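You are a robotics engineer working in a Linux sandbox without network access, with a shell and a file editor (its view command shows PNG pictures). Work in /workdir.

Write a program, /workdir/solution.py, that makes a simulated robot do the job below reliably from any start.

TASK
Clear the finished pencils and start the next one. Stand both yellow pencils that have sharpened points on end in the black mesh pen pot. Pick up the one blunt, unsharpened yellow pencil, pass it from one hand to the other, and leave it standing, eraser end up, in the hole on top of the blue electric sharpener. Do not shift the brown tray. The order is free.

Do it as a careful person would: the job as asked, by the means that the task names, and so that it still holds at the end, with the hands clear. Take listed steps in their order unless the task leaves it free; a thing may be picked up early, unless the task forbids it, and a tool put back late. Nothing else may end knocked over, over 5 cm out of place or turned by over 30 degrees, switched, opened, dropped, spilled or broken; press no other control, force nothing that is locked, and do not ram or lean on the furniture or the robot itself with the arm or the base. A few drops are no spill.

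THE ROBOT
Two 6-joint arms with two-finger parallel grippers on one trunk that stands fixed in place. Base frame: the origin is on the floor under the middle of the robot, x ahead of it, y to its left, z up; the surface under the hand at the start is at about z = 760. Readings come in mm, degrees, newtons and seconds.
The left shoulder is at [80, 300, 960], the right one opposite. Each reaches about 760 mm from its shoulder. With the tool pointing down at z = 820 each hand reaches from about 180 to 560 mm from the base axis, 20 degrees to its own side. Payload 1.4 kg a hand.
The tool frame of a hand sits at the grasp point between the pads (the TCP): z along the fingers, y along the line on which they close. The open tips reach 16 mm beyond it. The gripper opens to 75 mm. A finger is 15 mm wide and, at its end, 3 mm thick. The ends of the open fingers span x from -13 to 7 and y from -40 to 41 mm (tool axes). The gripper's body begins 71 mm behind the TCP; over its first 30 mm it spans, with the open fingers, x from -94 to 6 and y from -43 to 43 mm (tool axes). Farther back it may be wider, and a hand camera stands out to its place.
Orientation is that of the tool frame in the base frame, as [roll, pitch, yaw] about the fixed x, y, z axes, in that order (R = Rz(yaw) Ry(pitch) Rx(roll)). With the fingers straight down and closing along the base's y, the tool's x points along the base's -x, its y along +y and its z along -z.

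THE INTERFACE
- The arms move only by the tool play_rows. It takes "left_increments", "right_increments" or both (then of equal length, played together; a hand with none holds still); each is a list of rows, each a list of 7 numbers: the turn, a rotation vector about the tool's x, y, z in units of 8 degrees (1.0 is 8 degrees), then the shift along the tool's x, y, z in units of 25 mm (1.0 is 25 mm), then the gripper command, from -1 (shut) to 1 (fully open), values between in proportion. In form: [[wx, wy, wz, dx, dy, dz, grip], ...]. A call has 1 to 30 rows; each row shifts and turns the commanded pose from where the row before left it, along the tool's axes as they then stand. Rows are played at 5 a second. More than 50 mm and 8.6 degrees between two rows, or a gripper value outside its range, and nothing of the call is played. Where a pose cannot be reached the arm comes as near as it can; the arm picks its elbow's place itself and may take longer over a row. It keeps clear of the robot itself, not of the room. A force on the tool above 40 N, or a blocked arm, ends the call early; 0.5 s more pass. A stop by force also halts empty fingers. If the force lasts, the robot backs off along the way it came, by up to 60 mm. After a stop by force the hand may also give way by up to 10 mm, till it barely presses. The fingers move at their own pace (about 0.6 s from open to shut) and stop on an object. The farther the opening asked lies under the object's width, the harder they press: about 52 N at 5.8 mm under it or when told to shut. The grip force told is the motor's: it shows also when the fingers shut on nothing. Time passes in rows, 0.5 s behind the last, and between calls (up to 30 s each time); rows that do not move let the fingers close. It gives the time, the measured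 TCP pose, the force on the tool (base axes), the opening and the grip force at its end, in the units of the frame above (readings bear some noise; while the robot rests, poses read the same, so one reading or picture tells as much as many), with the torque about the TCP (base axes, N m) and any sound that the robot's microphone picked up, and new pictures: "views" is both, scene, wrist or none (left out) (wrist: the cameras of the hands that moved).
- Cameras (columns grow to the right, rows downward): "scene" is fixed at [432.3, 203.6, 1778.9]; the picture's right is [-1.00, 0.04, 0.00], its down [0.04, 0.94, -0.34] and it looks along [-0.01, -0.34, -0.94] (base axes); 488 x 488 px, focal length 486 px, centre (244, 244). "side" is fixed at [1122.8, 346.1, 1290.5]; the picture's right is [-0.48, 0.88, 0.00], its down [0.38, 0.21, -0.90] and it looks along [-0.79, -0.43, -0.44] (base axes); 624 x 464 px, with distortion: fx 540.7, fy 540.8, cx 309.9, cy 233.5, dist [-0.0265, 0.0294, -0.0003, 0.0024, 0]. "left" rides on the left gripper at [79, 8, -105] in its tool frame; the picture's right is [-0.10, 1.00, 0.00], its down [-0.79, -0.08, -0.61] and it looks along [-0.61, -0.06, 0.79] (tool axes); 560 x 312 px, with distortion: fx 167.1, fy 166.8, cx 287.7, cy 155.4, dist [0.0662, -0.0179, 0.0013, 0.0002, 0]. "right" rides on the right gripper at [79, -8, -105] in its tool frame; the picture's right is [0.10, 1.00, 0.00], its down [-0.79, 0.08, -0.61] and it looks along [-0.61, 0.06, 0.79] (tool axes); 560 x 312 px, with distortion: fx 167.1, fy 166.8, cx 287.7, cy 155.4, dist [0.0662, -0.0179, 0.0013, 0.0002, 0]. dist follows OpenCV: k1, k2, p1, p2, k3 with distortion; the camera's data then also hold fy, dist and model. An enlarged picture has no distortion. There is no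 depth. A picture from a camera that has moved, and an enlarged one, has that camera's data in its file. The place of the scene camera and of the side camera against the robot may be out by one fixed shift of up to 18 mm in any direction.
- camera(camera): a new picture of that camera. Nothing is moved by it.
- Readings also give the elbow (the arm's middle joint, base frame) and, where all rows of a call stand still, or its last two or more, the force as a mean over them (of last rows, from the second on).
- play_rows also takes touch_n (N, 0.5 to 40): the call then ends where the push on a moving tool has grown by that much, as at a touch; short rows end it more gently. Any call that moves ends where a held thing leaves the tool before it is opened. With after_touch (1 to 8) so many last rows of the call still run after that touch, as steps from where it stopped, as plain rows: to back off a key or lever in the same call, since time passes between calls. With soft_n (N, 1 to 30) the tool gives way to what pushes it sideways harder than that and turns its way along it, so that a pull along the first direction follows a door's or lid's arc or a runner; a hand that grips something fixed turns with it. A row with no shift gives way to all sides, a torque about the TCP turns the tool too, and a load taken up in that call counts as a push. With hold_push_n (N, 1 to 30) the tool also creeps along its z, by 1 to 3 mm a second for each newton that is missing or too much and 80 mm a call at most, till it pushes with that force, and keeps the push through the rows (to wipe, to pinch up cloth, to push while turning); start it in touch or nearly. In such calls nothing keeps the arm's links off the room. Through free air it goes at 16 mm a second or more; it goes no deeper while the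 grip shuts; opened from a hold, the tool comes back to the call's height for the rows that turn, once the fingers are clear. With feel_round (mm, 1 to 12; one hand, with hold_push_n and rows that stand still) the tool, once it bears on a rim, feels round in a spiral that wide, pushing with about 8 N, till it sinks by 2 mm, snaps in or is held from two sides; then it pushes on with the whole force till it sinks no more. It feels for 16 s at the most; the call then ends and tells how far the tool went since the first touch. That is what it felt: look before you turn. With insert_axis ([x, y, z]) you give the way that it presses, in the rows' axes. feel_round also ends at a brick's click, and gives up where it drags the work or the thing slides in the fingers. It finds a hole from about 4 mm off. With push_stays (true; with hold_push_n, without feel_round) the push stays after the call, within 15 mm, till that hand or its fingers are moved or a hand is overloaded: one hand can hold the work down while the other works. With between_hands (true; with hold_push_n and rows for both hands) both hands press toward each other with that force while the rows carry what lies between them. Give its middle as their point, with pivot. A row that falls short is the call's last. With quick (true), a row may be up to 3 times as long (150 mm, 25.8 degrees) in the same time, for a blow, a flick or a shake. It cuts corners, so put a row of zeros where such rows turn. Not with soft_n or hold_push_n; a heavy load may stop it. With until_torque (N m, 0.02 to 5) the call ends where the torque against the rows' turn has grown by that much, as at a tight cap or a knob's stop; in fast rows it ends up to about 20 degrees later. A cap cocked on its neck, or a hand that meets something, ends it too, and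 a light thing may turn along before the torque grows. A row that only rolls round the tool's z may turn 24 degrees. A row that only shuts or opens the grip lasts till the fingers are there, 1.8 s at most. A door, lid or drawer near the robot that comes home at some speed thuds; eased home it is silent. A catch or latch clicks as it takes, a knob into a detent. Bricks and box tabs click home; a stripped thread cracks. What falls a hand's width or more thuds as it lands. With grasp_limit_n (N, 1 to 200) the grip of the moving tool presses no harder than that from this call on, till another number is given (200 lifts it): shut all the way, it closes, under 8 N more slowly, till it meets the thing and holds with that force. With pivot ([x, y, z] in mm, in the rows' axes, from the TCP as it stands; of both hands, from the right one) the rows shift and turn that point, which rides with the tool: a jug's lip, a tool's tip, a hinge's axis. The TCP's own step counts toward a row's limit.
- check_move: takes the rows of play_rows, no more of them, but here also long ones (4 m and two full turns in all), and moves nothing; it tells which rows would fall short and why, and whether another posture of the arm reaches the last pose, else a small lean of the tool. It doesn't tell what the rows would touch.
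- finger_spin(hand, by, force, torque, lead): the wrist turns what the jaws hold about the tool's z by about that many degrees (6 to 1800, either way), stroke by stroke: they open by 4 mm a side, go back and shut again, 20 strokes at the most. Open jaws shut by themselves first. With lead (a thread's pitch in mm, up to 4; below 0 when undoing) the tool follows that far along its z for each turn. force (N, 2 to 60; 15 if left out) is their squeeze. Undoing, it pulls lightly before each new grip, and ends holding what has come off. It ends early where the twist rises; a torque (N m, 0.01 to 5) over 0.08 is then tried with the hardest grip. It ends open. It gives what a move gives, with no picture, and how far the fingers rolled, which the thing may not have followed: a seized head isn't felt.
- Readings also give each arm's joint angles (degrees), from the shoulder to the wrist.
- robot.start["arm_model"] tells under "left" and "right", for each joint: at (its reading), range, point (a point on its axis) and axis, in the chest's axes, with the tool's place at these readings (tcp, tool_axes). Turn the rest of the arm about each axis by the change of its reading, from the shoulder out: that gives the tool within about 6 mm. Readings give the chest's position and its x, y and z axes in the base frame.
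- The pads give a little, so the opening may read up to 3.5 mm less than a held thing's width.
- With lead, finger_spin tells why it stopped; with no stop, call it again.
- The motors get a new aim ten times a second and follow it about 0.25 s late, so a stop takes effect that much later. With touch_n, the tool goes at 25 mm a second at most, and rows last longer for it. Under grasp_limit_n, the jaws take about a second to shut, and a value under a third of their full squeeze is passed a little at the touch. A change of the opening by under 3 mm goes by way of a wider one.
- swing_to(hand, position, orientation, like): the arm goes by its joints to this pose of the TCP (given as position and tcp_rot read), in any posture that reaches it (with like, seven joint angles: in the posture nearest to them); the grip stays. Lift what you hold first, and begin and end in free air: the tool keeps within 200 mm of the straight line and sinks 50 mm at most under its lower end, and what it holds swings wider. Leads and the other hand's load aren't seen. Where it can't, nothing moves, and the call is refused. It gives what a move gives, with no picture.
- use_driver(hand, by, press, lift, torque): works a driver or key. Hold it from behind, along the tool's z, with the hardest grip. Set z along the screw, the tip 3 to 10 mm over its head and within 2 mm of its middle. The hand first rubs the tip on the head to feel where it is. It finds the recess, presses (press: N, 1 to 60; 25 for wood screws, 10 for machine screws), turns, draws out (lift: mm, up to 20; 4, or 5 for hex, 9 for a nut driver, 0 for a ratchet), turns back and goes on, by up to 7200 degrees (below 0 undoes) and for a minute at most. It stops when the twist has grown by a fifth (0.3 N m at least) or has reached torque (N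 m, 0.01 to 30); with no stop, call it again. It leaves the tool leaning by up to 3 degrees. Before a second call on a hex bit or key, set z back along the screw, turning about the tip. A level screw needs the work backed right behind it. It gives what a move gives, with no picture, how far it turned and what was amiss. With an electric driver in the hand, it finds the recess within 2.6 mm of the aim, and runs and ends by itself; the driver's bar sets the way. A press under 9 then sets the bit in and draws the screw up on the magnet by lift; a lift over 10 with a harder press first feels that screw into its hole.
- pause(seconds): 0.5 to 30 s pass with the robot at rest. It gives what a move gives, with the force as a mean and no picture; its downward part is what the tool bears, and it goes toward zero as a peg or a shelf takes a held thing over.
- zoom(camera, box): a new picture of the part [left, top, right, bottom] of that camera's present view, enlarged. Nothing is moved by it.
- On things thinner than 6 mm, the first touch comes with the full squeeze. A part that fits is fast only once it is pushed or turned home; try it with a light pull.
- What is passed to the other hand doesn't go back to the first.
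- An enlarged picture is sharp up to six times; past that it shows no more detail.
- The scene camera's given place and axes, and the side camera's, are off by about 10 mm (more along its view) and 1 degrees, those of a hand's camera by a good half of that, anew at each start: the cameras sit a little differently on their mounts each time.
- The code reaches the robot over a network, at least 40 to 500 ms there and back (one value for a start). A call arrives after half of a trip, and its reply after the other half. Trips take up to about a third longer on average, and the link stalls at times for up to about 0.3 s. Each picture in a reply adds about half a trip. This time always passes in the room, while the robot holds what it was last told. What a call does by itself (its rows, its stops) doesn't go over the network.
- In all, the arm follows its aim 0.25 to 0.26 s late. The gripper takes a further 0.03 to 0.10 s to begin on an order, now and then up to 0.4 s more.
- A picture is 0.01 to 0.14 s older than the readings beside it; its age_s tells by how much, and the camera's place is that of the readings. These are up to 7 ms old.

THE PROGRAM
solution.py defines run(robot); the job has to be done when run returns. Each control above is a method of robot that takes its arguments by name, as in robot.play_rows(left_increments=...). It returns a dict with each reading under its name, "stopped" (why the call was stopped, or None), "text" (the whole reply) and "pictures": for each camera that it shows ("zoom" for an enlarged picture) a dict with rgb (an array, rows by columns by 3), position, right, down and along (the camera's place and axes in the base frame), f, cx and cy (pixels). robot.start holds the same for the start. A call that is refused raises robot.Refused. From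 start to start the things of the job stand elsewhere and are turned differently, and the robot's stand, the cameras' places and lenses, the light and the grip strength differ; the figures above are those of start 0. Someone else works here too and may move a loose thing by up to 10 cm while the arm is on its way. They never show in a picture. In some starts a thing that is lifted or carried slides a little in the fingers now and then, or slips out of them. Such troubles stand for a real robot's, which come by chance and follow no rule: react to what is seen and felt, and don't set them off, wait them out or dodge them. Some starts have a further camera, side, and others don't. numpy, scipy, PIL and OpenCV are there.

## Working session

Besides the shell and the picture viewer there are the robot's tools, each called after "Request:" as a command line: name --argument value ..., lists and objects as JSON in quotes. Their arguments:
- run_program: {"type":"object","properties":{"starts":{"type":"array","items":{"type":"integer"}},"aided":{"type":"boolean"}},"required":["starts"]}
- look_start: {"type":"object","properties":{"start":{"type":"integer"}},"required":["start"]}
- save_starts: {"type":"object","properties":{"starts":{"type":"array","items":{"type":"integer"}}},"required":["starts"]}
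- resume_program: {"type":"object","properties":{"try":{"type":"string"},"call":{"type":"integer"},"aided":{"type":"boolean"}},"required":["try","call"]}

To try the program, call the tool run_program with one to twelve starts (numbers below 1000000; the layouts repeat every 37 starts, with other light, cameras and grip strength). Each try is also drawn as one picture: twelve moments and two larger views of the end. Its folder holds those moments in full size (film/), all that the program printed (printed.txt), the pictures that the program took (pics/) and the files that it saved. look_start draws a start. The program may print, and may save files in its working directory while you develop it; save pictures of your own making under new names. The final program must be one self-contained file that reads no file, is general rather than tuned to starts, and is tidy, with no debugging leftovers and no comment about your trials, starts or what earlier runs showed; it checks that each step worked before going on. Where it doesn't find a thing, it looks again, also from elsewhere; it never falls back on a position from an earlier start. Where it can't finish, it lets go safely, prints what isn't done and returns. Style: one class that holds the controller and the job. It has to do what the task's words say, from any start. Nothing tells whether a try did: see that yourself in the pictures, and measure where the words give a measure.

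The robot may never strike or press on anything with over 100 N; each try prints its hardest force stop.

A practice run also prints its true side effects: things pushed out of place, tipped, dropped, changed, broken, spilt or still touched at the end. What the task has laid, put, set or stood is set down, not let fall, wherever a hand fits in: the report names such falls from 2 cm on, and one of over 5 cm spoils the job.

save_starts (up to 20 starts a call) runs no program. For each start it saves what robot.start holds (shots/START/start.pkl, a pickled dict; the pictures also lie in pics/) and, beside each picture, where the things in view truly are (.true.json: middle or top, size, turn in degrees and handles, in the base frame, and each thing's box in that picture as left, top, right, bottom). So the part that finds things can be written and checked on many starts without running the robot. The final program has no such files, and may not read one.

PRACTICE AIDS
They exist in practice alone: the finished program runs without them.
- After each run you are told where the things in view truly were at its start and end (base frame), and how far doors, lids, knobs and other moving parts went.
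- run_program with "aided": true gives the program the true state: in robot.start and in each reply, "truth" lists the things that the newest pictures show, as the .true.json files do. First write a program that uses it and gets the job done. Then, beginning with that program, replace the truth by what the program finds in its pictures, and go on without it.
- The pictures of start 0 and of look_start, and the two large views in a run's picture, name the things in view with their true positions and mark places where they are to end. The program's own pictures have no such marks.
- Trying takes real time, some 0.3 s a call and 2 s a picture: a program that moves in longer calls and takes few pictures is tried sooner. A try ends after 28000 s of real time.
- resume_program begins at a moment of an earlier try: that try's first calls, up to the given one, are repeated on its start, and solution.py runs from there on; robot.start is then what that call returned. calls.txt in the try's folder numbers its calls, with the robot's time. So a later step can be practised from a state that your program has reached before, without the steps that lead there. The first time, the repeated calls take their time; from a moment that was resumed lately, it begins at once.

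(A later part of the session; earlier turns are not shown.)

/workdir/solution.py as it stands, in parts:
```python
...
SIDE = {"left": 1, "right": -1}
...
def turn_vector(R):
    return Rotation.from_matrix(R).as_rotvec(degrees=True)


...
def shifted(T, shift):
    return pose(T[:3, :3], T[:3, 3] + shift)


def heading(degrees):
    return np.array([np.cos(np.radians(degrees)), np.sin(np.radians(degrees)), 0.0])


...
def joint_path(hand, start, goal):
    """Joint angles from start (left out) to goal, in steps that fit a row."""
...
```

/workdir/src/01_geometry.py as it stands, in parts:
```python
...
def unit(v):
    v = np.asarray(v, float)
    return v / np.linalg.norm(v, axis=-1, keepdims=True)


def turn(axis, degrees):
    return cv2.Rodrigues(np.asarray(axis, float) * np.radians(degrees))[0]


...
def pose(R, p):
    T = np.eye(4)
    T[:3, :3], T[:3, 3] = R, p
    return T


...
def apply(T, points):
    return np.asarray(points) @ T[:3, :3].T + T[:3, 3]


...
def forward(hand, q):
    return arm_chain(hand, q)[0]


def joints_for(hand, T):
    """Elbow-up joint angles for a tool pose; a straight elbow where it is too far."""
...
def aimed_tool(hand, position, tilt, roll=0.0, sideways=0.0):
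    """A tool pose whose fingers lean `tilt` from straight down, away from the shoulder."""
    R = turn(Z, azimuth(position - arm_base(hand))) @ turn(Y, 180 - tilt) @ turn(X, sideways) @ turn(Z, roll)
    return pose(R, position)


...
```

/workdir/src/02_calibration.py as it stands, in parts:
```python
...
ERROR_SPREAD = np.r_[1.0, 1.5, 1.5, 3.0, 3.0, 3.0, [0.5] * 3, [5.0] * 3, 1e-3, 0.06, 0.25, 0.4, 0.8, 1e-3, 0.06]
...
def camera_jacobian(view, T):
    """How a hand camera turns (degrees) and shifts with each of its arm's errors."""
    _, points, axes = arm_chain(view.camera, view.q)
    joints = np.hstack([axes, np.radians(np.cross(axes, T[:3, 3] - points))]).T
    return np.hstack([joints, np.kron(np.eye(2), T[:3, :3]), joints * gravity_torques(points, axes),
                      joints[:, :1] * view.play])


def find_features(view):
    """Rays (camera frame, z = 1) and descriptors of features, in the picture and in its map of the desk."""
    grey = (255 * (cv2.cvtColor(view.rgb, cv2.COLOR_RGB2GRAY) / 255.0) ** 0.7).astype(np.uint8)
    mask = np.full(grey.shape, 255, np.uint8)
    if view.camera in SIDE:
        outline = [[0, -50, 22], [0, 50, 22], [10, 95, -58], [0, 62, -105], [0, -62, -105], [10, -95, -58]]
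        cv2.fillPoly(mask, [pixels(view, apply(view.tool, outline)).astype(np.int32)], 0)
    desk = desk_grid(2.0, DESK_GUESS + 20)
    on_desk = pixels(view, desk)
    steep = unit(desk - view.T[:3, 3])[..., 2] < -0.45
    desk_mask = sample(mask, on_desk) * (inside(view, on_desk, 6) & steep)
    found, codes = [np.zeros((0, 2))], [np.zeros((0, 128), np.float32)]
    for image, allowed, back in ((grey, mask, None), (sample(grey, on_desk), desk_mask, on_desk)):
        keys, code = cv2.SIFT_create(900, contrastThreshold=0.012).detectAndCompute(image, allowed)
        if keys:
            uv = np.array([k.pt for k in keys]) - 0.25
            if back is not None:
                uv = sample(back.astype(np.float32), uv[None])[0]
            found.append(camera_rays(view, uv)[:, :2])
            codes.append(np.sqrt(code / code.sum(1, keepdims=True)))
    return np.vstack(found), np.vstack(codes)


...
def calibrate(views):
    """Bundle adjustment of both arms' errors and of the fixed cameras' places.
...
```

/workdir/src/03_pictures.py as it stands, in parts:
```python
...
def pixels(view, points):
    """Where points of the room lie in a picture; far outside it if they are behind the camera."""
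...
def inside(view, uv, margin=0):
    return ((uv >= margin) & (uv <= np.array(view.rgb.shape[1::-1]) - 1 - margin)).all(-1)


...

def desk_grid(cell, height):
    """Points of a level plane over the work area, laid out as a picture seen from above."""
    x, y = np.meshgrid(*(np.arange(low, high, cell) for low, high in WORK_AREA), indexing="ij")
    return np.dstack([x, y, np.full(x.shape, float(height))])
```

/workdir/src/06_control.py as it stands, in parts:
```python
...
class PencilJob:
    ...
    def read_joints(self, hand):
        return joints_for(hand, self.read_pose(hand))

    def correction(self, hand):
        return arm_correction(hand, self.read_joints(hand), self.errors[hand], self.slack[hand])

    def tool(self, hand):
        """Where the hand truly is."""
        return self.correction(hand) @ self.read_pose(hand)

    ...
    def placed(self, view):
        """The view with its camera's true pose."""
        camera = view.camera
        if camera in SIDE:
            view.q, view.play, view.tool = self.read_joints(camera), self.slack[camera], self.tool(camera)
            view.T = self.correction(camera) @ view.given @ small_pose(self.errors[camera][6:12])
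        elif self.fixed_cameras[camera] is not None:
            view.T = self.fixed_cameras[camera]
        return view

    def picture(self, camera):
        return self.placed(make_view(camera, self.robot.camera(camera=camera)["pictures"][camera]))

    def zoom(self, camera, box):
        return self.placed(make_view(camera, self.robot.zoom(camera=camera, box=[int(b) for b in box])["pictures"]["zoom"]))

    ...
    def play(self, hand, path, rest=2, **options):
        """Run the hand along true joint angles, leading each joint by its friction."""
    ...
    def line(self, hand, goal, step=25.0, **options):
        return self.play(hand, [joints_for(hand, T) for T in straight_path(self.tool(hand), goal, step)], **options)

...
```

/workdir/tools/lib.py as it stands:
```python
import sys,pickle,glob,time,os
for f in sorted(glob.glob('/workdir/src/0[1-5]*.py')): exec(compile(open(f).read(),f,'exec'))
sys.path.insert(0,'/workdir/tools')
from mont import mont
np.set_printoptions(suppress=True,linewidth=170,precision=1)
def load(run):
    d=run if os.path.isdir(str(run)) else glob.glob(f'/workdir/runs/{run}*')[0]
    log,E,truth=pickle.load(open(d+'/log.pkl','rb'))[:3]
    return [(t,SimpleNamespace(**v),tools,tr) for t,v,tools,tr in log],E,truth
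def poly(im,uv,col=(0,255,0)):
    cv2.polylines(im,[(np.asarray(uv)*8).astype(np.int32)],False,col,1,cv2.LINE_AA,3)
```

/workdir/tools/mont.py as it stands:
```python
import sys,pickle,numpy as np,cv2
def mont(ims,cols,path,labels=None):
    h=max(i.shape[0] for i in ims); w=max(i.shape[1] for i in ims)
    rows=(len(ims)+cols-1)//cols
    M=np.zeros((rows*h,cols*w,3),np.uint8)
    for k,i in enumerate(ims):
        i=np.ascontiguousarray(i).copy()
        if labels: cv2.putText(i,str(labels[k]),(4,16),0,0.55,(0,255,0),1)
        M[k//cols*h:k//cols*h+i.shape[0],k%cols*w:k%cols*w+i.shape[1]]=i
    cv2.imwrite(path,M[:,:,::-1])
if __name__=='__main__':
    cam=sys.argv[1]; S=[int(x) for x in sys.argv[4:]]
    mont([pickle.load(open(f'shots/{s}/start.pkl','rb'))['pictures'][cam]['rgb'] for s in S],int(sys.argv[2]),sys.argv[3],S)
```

View /workdir/view/a.png

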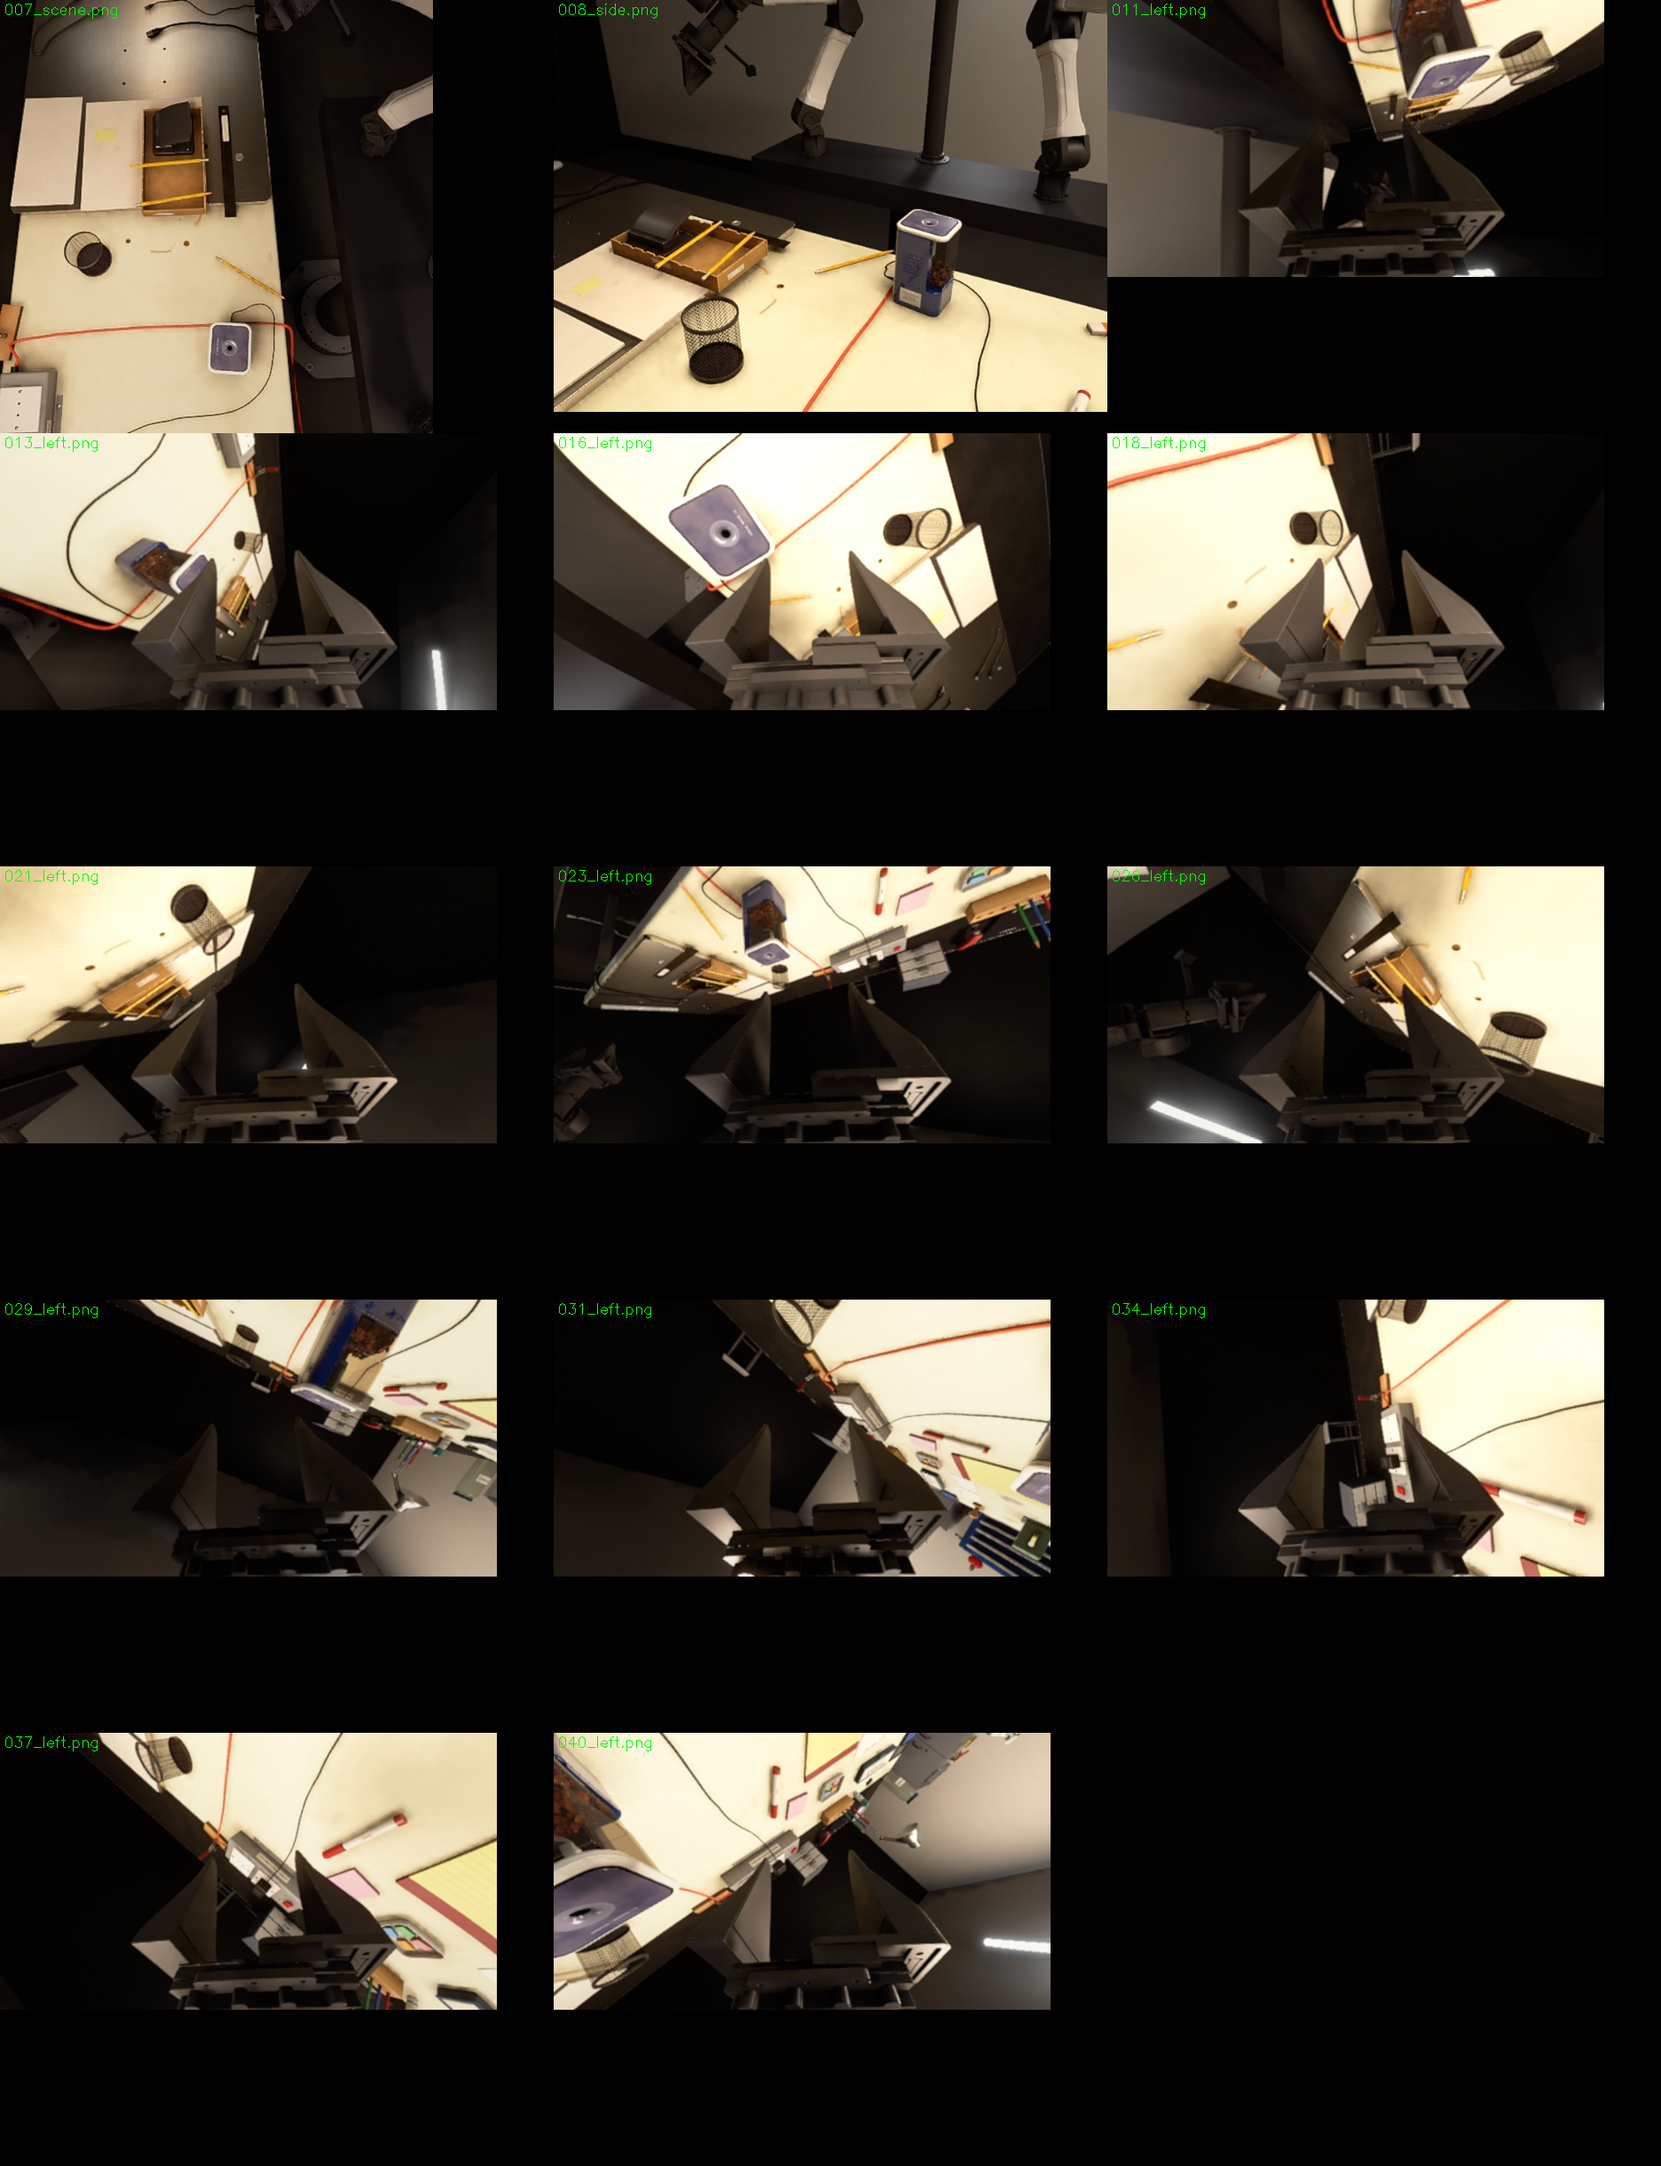

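```bash
cd /workdir; python3 - <<'E'
import json
for s in range(37):
    T=json.load(open(f'shots/{s}/pics/000_scene.true.json'))['things']
    import glob
    seen={}
    for f in glob.glob(f'shots/{s}/pics/*.true.json'):
        for t in json.load(open(f))['things']:
            seen[(t['name'],tuple(t.get('centre',t.get('top',[0]))))]=t
    g=lambda n:[t for (k,_),t in seen.items() if k==n]
    A=[t for t in g('sharpened pencil') if t['centre'][2]<800]
    print(s,'shp',[t['top'][:2] for t in g('electric sharpener hole')],'pot',[t['top'][:2] for t in g('pen pot')],'A',[(t['centre'],t['yaw']) for t in A])
E
```

```text
0 shp [[423.0, 141.0]] pot [[728.0, -79.0]] A [([364.0, -19.0, 764.0], 146.0)]
1 shp [[473.0, 191.0]] pot [[782.0, -40.0]] A [([511.0, -50.0, 764.0], 133.0)]
2 shp [[423.0, 191.0]] pot [[729.0, -23.0]] A [([471.0, -70.0, 764.0], 138.0)]
3 shp [[473.0, 191.0]] pot [[621.0, 1.0]] A [([514.0, -47.0, 764.0], -76.0)]
4 shp [[473.0, 141.0]] pot [[745.0, -88.0]] A [([531.0, -93.0, 764.0], 79.0)]
5 shp [[473.0, 191.0]] pot [[596.0, 37.0]] A [([466.0, -80.0, 764.0], -1.0)]
6 shp [[423.0, 191.0]] pot [[550.0, -24.0]] A [([419.0, -62.0, 764.0], -50.0)]
7 shp [[523.0, 191.0]] pot [[799.0, -80.0]] A [([491.0, -50.0, 764.0], 138.0)]
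8 shp [[523.0, 191.0]] pot [[745.0, -42.0]] A [([597.0, -79.0, 764.0], -28.0)]
9 shp [[523.0, 241.0]] pot [[709.0, 81.0]] A [([540.0, 82.0, 764.0], 17.0)]
10 shp [[423.0, 141.0]] pot [[741.0, -30.0]] A [([383.0, -75.0, 764.0], -121.0)]
11 shp [[523.0, 141.0]] pot [[749.0, -34.0]] A [([473.0, -156.0, 764.0], 179.0)]
12 shp [[423.0, 141.0]] pot [[615.0, -21.0]] A [([418.0, -130.0, 764.0], -23.0)]
13 shp [[423.0, 191.0]] pot [[722.0, -34.0]] A [([388.0, -37.0, 764.0], 26.0)]
14 shp [[423.0, 141.0]] pot [[620.0, -53.0]] A [([408.0, -25.0, 764.0], -25.0)]
15 shp [[473.0, 141.0]] pot [[675.0, -22.0]] A [([434.0, -96.0, 764.0], -142.0)]
16 shp [[473.0, 241.0]] pot [[615.0, 64.0]] A [([461.0, 6.0, 764.0], 136.0)]
17 shp [[473.0, 191.0]] pot [[645.0, -34.0]] A [([442.0, -86.0, 764.0], -177.0)]
18 shp [[473.0, 241.0]] pot [[608.0, 11.0]] A [([420.0, 50.0, 764.0], 153.0)]
19 shp [[473.0, 191.0]] pot [[696.0, -4.0]] A [([549.0, -21.0, 764.0], 84.0)]
20 shp [[523.0, 141.0]] pot [[663.0, -28.0]] A [([520.0, -111.0, 764.0], -6.0)]
21 shp [[423.0, 191.0]] pot [[474.0, 32.0]] A [([356.0, -27.0, 764.0], 89.0)]
22 shp [[423.0, 241.0]] pot [[584.0, 85.0]] A [([366.0, 42.0, 764.0], 177.0)]
23 shp [[473.0, 191.0]] pot [[696.0, -52.0]] A [([494.0, 57.0, 764.0], -164.0)]
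24 shp [[523.0, 191.0]] pot [[627.0, 43.0]] A [([476.0, -94.0, 764.0], -168.0)]
25 shp [[473.0, 141.0]] pot [[700.0, -101.0]] A [([452.0, -71.0, 764.0], -89.0)]
26 shp [[523.0, 191.0]] pot [[633.0, 29.0]] A [([526.0, -61.0, 764.0], 171.0)]
27 shp [[473.0, 191.0]] pot [] A [([510.0, -48.0, 764.0], 134.0)]
28 shp [[473.0, 191.0]] pot [[685.0, -26.0]] A [([496.0, -23.0, 764.0], 53.0)]
29 shp [[473.0, 141.0]] pot [[586.0, -100.0]] A [([418.0, -82.0, 764.0], -54.0)]
30 shp [[523.0, 141.0]] pot [[653.0, -12.0]] A [([489.0, -71.0, 764.0], 166.0)]
31 shp [[423.0, 191.0]] pot [[568.0, -43.0]] A [([390.0, 14.0, 764.0], 178.0)]
32 shp [[473.0, 191.0]] pot [[588.0, 38.0]] A [([458.0, -54.0, 764.0], 50.0)]
33 shp [[523.0, 191.0]] pot [[787.0, -45.0]] A [([522.0, -31.0, 764.0], 78.0)]
34 shp [[423.0, 191.0]] pot [[652.0, -51.0]] A [([469.0, 3.0, 764.0], -119.0)]
35 shp [[523.0, 191.0]] pot [[778.0, -25.0]] A [([543.0, -21.0, 764.0], -36.0)]
36 shp [[473.0, 241.0]] pot [[753.0, 35.0]] A [([462.0, 61.0, 764.0], -129.0)]
```

```bash
cd /workdir
cat > src/04_clearance.py <<'E'
# --------------------------------------------------------------- clearance

def box_points(low, high, step):
    """A grid of points on the surface of a box."""
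    axes = [np.linspace(a, b, int((b - a) / step) + 2) for a, b in zip(low, high)]
    points = np.stack(np.meshgrid(*axes), -1).reshape(-1, 3)
    return points[((points == low) | (points == high)).any(1)]


def tube_points(start, end, radius, step):
    along = unit(end - start)
    across = unit(np.cross(along, [0.03, 1.0, 0.02]))
    ring = [turn(along, a) @ across * radius for a in range(0, 360, 45)]
    return (np.linspace(start, end, int(np.linalg.norm(end - start) / step) + 2)[:, None] + ring).reshape(-1, 3)


FINGER = np.array([(x, y, z) for z, back, thickness in ((16, -13, 3), (8, -20, 4), (0, -27, 6), (-10, -35, 8), (-28, -50, 15),
                                                        (-40, -67, 22), (-53, -98, 33), (-66, -98, 33))
                   for x in np.linspace(back, 7, int((7 - back) / 12) + 2) for y in (0, thickness)])
HAND_BODY = np.vstack([box_points((-94, -43, -100), (6, 43, -66), 20), box_points((74, -20, -134), (102, 20, -104), 15),
                       box_points((-15, -10, -127), (74, 10, -115), 20), tube_points(np.array([-44, 0, -110]), np.array([-44, 0, -195]), 31, 20)])


def finger_points(opening):
    finger = FINGER + opening / 2 * Y
    return np.vstack([finger, finger * [1, -1, 1]])
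E
cat > tools/design.py <<'E'
exec(open('/workdir/tools/lib.py').read())
rng=np.random.default_rng(int(sys.argv[1]))
CAM=pose(Rotation.from_matrix(np.column_stack([[0.10,1,0],[-0.79,0.08,-0.61],[-0.61,0.06,0.79]])).as_matrix(),[79,-8,-105])
PTS=np.vstack([HAND_BODY,finger_points(20)])
def low(q): return apply(forward('right',q),PTS)[:,2].min()
cands=[]
while len(cands)<1500:
    q=np.round(rng.uniform([-25,-35,25,10,-55,-100],[65,60,130,88,55,100]))
    T=forward('right',q); C=T@CAM
    if not 945<T[2,3]<1060 or low(q)<950 or T[1,3]>90 or T[0,3]<250: continue
    d=C[:3,:3]@unit([0,-0.25,1])
    if d[2]>-0.72: continue
    hit=C[:3,3]+d*(790-C[2,3])/d[2]
    if not(440<hit[0]<700 and -300<hit[1]<180): continue
    cands.append(q)
def jac(h,q,T):
    return camera_jacobian(SimpleNamespace(camera=h,q=q,play=0.),T)
def gauge(T):
    p=T[:3,3]-[550,0,780]; G=np.zeros((6,7)); G[:3,:3]=np.eye(3); G[3:,3:6]=np.eye(3); G[3:,:3]=np.radians(np.cross(np.eye(3),p).T); G[3:,6]=p/100; return G
M=np.array([-1,1,1,1,-1,-1])
def full(h,q,cam=True):
    T=forward(h,q)@(CAM if cam else np.eye(4)); J=jac(h,q,T)
    if not cam: J[:,6:12]=0
    F=np.zeros((6,45)); o=0 if h=='right' else 19; F[:,o:o+19]=J; F[:,38:]=gauge(T); return F
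W=1/np.r_[[.2]*3,[1.5]*3][:,None]
info=[sum((W*full(h,qq)).T@(W*full(h,qq)) for h,qq in (('right',q),('left',q*M))) for q in cands]
prior=np.diag(np.r_[ERROR_SPREAD,ERROR_SPREAD,[100]*7]**-2.)
tests=[('right',(450,-60,776),0,60),('right',(450,-60,776),-10,-60),('right',(600,-200,820),30,0),('right',(500,-280,820),10,0),('right',(740,-50,920),80,0),('left',(473,191,1000),75,0),('left',(450,30,776),0,-50)]
A=np.vstack([full(h,joints_for(h,aimed_tool(h,np.array(p,float),t,r)),False)*np.r_[[1.5]*3,[1]*3][:,None] for h,p,t,r in tests])
def cost(I): return np.trace(A@np.linalg.solve(I,A.T))
N=int(sys.argv[2]); sel=list(rng.choice(len(cands),N,replace=False))
for it in range(3):
    for k in range(N):
        base=prior+sum(info[i] for j,i in enumerate(sel) if j!=k)
        c=[cost(base+I) if min(np.abs(cands[i]-cands[s]).max() for j,s in enumerate(sel) if j!=k)>22 else 1e9 for i,I in enumerate(info)]
        sel[k]=int(np.argmin(c))
I=prior+sum(info[i] for i in sel); print(np.sqrt(np.diag(A@np.linalg.solve(I,A.T))).reshape(-1,6).round(2).tolist())
Q=[cands[i] for i in sel]
park=np.array([-40,-5,75,70,0,0.]); print('park',forward('right',park)[:3,3],low(park))
nodes=[park]+Q
D=np.array([[np.abs(a-b).max()+50*max(0,946-min(low(q) for q in np.linspace(a,b,15))) for b in nodes] for a in nodes])
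best=None
for t in range(300):
    o=[0]+list(1+rng.permutation(N))+[0]; imp=True
    while imp:
        imp=False
        for i in range(1,N):
            for j in range(i+1,N+1):
                if D[o[i-1],o[j]]+D[o[i],o[j+1]]<D[o[i-1],o[i]]+D[o[j],o[j+1]]-1e-9: o[i:j+1]=o[i:j+1][::-1]; imp=True
    L=sum(D[a,b] for a,b in zip(o,o[1:]))
    if best is None or L<best[0]: best=(L,o)
o=best[1]; print(best[0],min(low(q) for a,b in zip(o,o[1:]) for q in np.linspace(nodes[a],nodes[b],15)))
print([tuple(int(x) for x in nodes[i]) for i in o[1:-1]])
for i in o[1:-1]: print(nodes[i],forward('right',nodes[i])[:3,3])
E
OMP_NUM_THREADS=1 python3 tools/design.py 1 16
```

```text
[[0.1, 0.12, 0.73, 0.74, 0.64, 0.92], [0.17, 0.16, 0.72, 0.81, 0.55, 0.99], [0.36, 0.14, 0.63, 0.72, 0.66, 0.87], [0.16, 0.11, 0.72, 0.72, 0.67, 0.87], [0.68, 0.33, 0.18, 0.85, 0.77, 1.31], [0.69, 0.26, 0.22, 0.79, 0.57, 0.92], [0.1, 0.12, 0.73, 0.68, 0.65, 0.93]]
park [ 331.8 -528.  1096.9] 1080.14720238328
864.0 947.0353786288964
[(-11, -29, 121, 51, -8, -100), (23, -12, 122, 24, 28, -93), (56, 20, 85, 80, 50, -89), (25, 43, 40, 87, 36, -95), (27, 36, 55, 54, -5, -97), (16, 45, 29, 87, -12, -84), (37, 42, 26, 82, 8, -54), (65, -2, 107, 81, 48, -11), (14, 35, 45, 79, 12, 89), (39, 42, 38, 74, 6, 78), (-1, -3, 111, 31, -10, 98), (22, -33, 116, 54, -21, 97), (-18, 19, 85, 83, -46, 71), (-24, 41, 46, 87, -53, 92), (9, 51, 32, 76, -53, 89), (3, 36, 60, 87, -54, 62)]
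[ -11.  -29.  121.   51.   -8. -100.] [ 348.2 -376.2  991.3]
[ 23. -12. 122.  24.  28. -93.] [ 425.8 -271.7  994.5]
[ 56.  20.  85.  80.  50. -89.] [ 379.4 -104.9  996.2]
[ 25.  43.  40.  87.  36. -95.] [ 556.7 -215.4 1004.5]
[ 27.  36.  55.  54.  -5. -97.] [582.3 -66.4 972.8]
[ 16.  45.  29.  87. -12. -84.] [ 566.7 -163.3  982.3]
[ 37.  42.  26.  82.   8. -54.] [ 514.4  -30.7 1035.3]
[ 65.  -2. 107.  81.  48. -11.] [ 258.6 -179.9  985. ]
[14. 35. 45. 79. 12. 89.] [ 550.1 -169.1  990.3]
[39. 42. 38. 74.  6. 78.] [466.6  61.9 976.8]
[ -1.  -3. 111.  31. -10.  98.] [ 462.9 -235.2  976. ]
[ 22. -33. 116.  54. -21.  97.] [ 278.5 -103.5 1059.6]
[-18.  19.  85.  83. -46.  71.] [ 407.4 -256.7  991.9]
[-24.  41.  46.  87. -53.  92.] [ 546.1 -342.1 1034.4]
[  9.  51.  32.  76. -53.  89.] [ 553.2  -60.6 1026.9]
[  3.  36.  60.  87. -54.  62.] [ 449.3 -122.  1008.2]
```

```bash
cd /workdir; python3 - <<'E'
import sys; sys.path.insert(0,'tools')
from mont import mont
import pickle,cv2
ims=[cv2.resize(pickle.load(open(f'shots/{s}/start.pkl','rb'))['pictures']['scene']['rgb'],(200,200),interpolation=cv2.INTER_AREA) for s in range(40)]
mont(ims,8,'view/a.png',list(range(40)))
E
python3 -c "
import cv2,glob
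for f in glob.glob('runs/005_start0/pics/*zoom*.png')[:3]: print(f,cv2.imread(f).shape)"; ls runs/005_start0/pics | tail -8
```

```text
runs/005_start0/pics/106_zoom.png (488, 488, 3)
runs/005_start0/pics/109_zoom.png (488, 488, 3)
runs/005_start0/pics/116_zoom.png (488, 488, 3)
112_scene.json
112_scene.png
113_zoom.json
113_zoom.png
115_scene.json
115_scene.png
116_zoom.json
116_zoom.png
```

View /workdir/view/a.png

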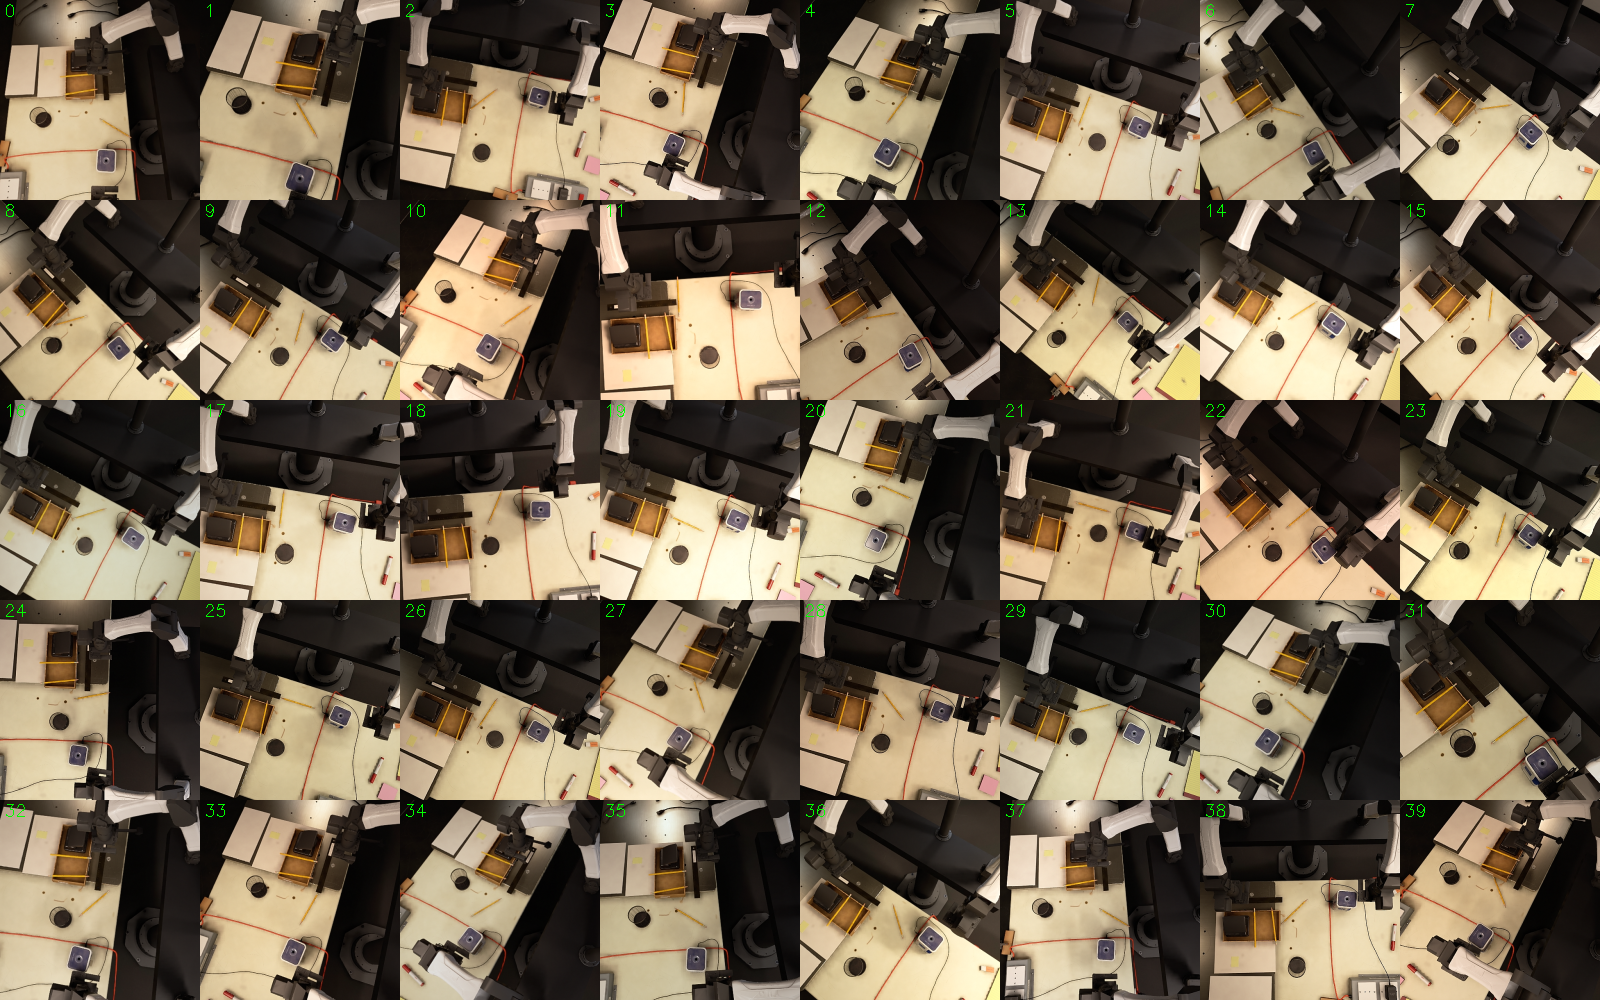

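```bash
cd /workdir; python3 - <<'E'
import re
s=open('src/02_calibration.py').read()
old=s[s.index("    mask = np.full(grey.shape, 255"):s.index("    desk = desk_grid(2.0")]
s=s.replace(old,"    mask = 255 * clear_of_hand(view)\n")
open('src/02_calibration.py','w').write(s)
s=open('src/03_pictures.py').read()
s=s.replace('''def desk_grid(''','''def clear_of_hand(view):
    """1 where a picture is not taken up by the gripper that carries its camera."""
    mask = np.ones(view.rgb.shape[:2], np.uint8)
    if view.camera in SIDE:
        body = box_points((-94, -46, -100), (8, 46, -64), 30)
        for part in (body, *np.split(finger_points(view.opening), 2)):
            outline = cv2.convexHull(pixels(view, apply(view.tool, part)).astype(np.int32))
            cv2.fillPoly(mask, [outline], 0)
            cv2.polylines(mask, [outline], True, 0, int(view.K[0, 0] / 9))
    return mask


def desk_grid(''')
open('src/03_pictures.py','w').write(s)
s=open('src/06_control.py').read()
s=s.replace('''            view.T = self.correction(camera) @ view.given''','''            view.opening = self.now[camera + "_grip_width"]
            view.T = self.correction(camera) @ view.given''')
open('src/06_control.py','w').write(s)
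E
cat > dev/rec.py <<'E'

import pickle
np.set_printoptions(suppress=True,linewidth=170,precision=1)
SURVEY=[(-11, -29, 121, 51, -8, -100), (23, -12, 122, 24, 28, -93), (56, 20, 85, 80, 50, -89), (25, 43, 40, 87, 36, -95), (27, 36, 55, 54, -5, -97), (16, 45, 29, 87, -12, -84), (37, 42, 26, 82, 8, -54), (65, -2, 107, 81, 48, -11), (14, 35, 45, 79, 12, 89), (39, 42, 38, 74, 6, 78), (-1, -3, 111, 31, -10, 98), (22, -33, 116, 54, -21, 97), (-18, 19, 85, 83, -46, 71), (-24, 41, 46, 87, -53, 92), (9, 51, 32, 76, -53, 89), (3, 36, 60, 87, -54, 62)]
PARK=(-40,-5,75,70,0,0)
def mirrored(hand,q): return np.array(q,float)*([-1,1,1,1,-1,-1] if hand=='left' else 1)
class Exp(PencilJob):
    log=[]
    def goq(s,h,q): return s.play(h,joint_path(h,joints_for(h,s.tool(h)),q))
    def go(s,h,T): return s.goq(h,joints_for(h,T))
    def park(s,h): s.goq(h,mirrored(h,PARK))
    def survey(s,extra=None):
        for h in SIDE:
            s.line(h,shifted(s.tool(h),90*Z)); s.opening[h]=20; s.park(h)
        views=[s.picture('scene')]
        for h in SIDE:
            for k,a in enumerate(SURVEY):
                s.goq(h,mirrored(h,a)); views.append(s.picture(h))
            s.park(h)
        s.errors,P,ag=calibrate(views); print(ag.astype(int).tolist())
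        for v,T in zip(views,P):
            v.T=T; s.keep('survey',v)
            if v.camera not in SIDE: s.fixed_cameras[v.camera]=T
        return views
    def keep(s,tag,v): s.log.append((tag,dict(vars(v)),{h:s.tool(h) for h in SIDE},s.now.get('truth')))
    def save(s): pickle.dump((s.log,s.errors,s.robot.start.get('truth')),open('log.pkl','wb'))
    def err(s,h,T,tag=''):
        A=s.tool(h); print(tag,'err',A[:3,3]-T[:3,3],turn_vector(A[:3,:3]@T[:3,:3].T),'lead',(joints_for(h,s.aim[h])-s.read_joints(h)).round(2).tolist(),'F',s.now[h+'_force'],s.now['stopped'])
    def zoom_on(s,v,pts,margin):
        uv=pixels(v,pts); H,W=v.rgb.shape[:2]
        if not inside(v,uv).all(): return None
        c=(uv.min(0)+uv.max(0))/2; half=(np.ptp(uv,axis=0).max()/2+margin)
        box=np.clip(np.r_[c-half,c+half],0,[W,H,W,H])
        return s.zoom(v.camera,box)
E
cat > dev/e4.py <<'E'
def run(robot):
    s=Exp(robot); views=s.survey()
    tr=robot.camera(camera='scene')['truth']; s.robot.start['truth']=tr
    things=[]
    for t in tr:
        if t['name'].endswith('sharpened pencil'): things.append((t['name'],np.array(t['centre'])+np.outer([-95,95],heading(t['yaw']))))
        if t['name']=='pen pot': things.append((t['name'],np.array(t['top'])+np.array([[-50,-50,0],[50,50,0],[-50,50,95],[50,-50,95]])))
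        if t['name']=='electric sharpener hole': things.append((t['name'],np.array(t['top'])+np.array([[-50,-50,48],[50,50,48],[-50,50,48],[50,-50,48]])))
    for n,p in things:
        z=s.zoom_on(views[0],p,12)
        if z is not None: s.keep('zoom '+n,z)
    h='right'
    for k in (0,4,9):
        s.goq(h,mirrored(h,SURVEY[k])); v=s.picture(h); s.keep('base',v)
        for n,p in things[:4 if k!=9 else 5]:
            z=s.zoom_on(v,p,12)
            if z is not None: s.keep('zoom '+n,z)
    s.save()
E
cat src/0[12346]*.py dev/rec.py dev/e4.py > solution.py
```

```text
(no output)
```

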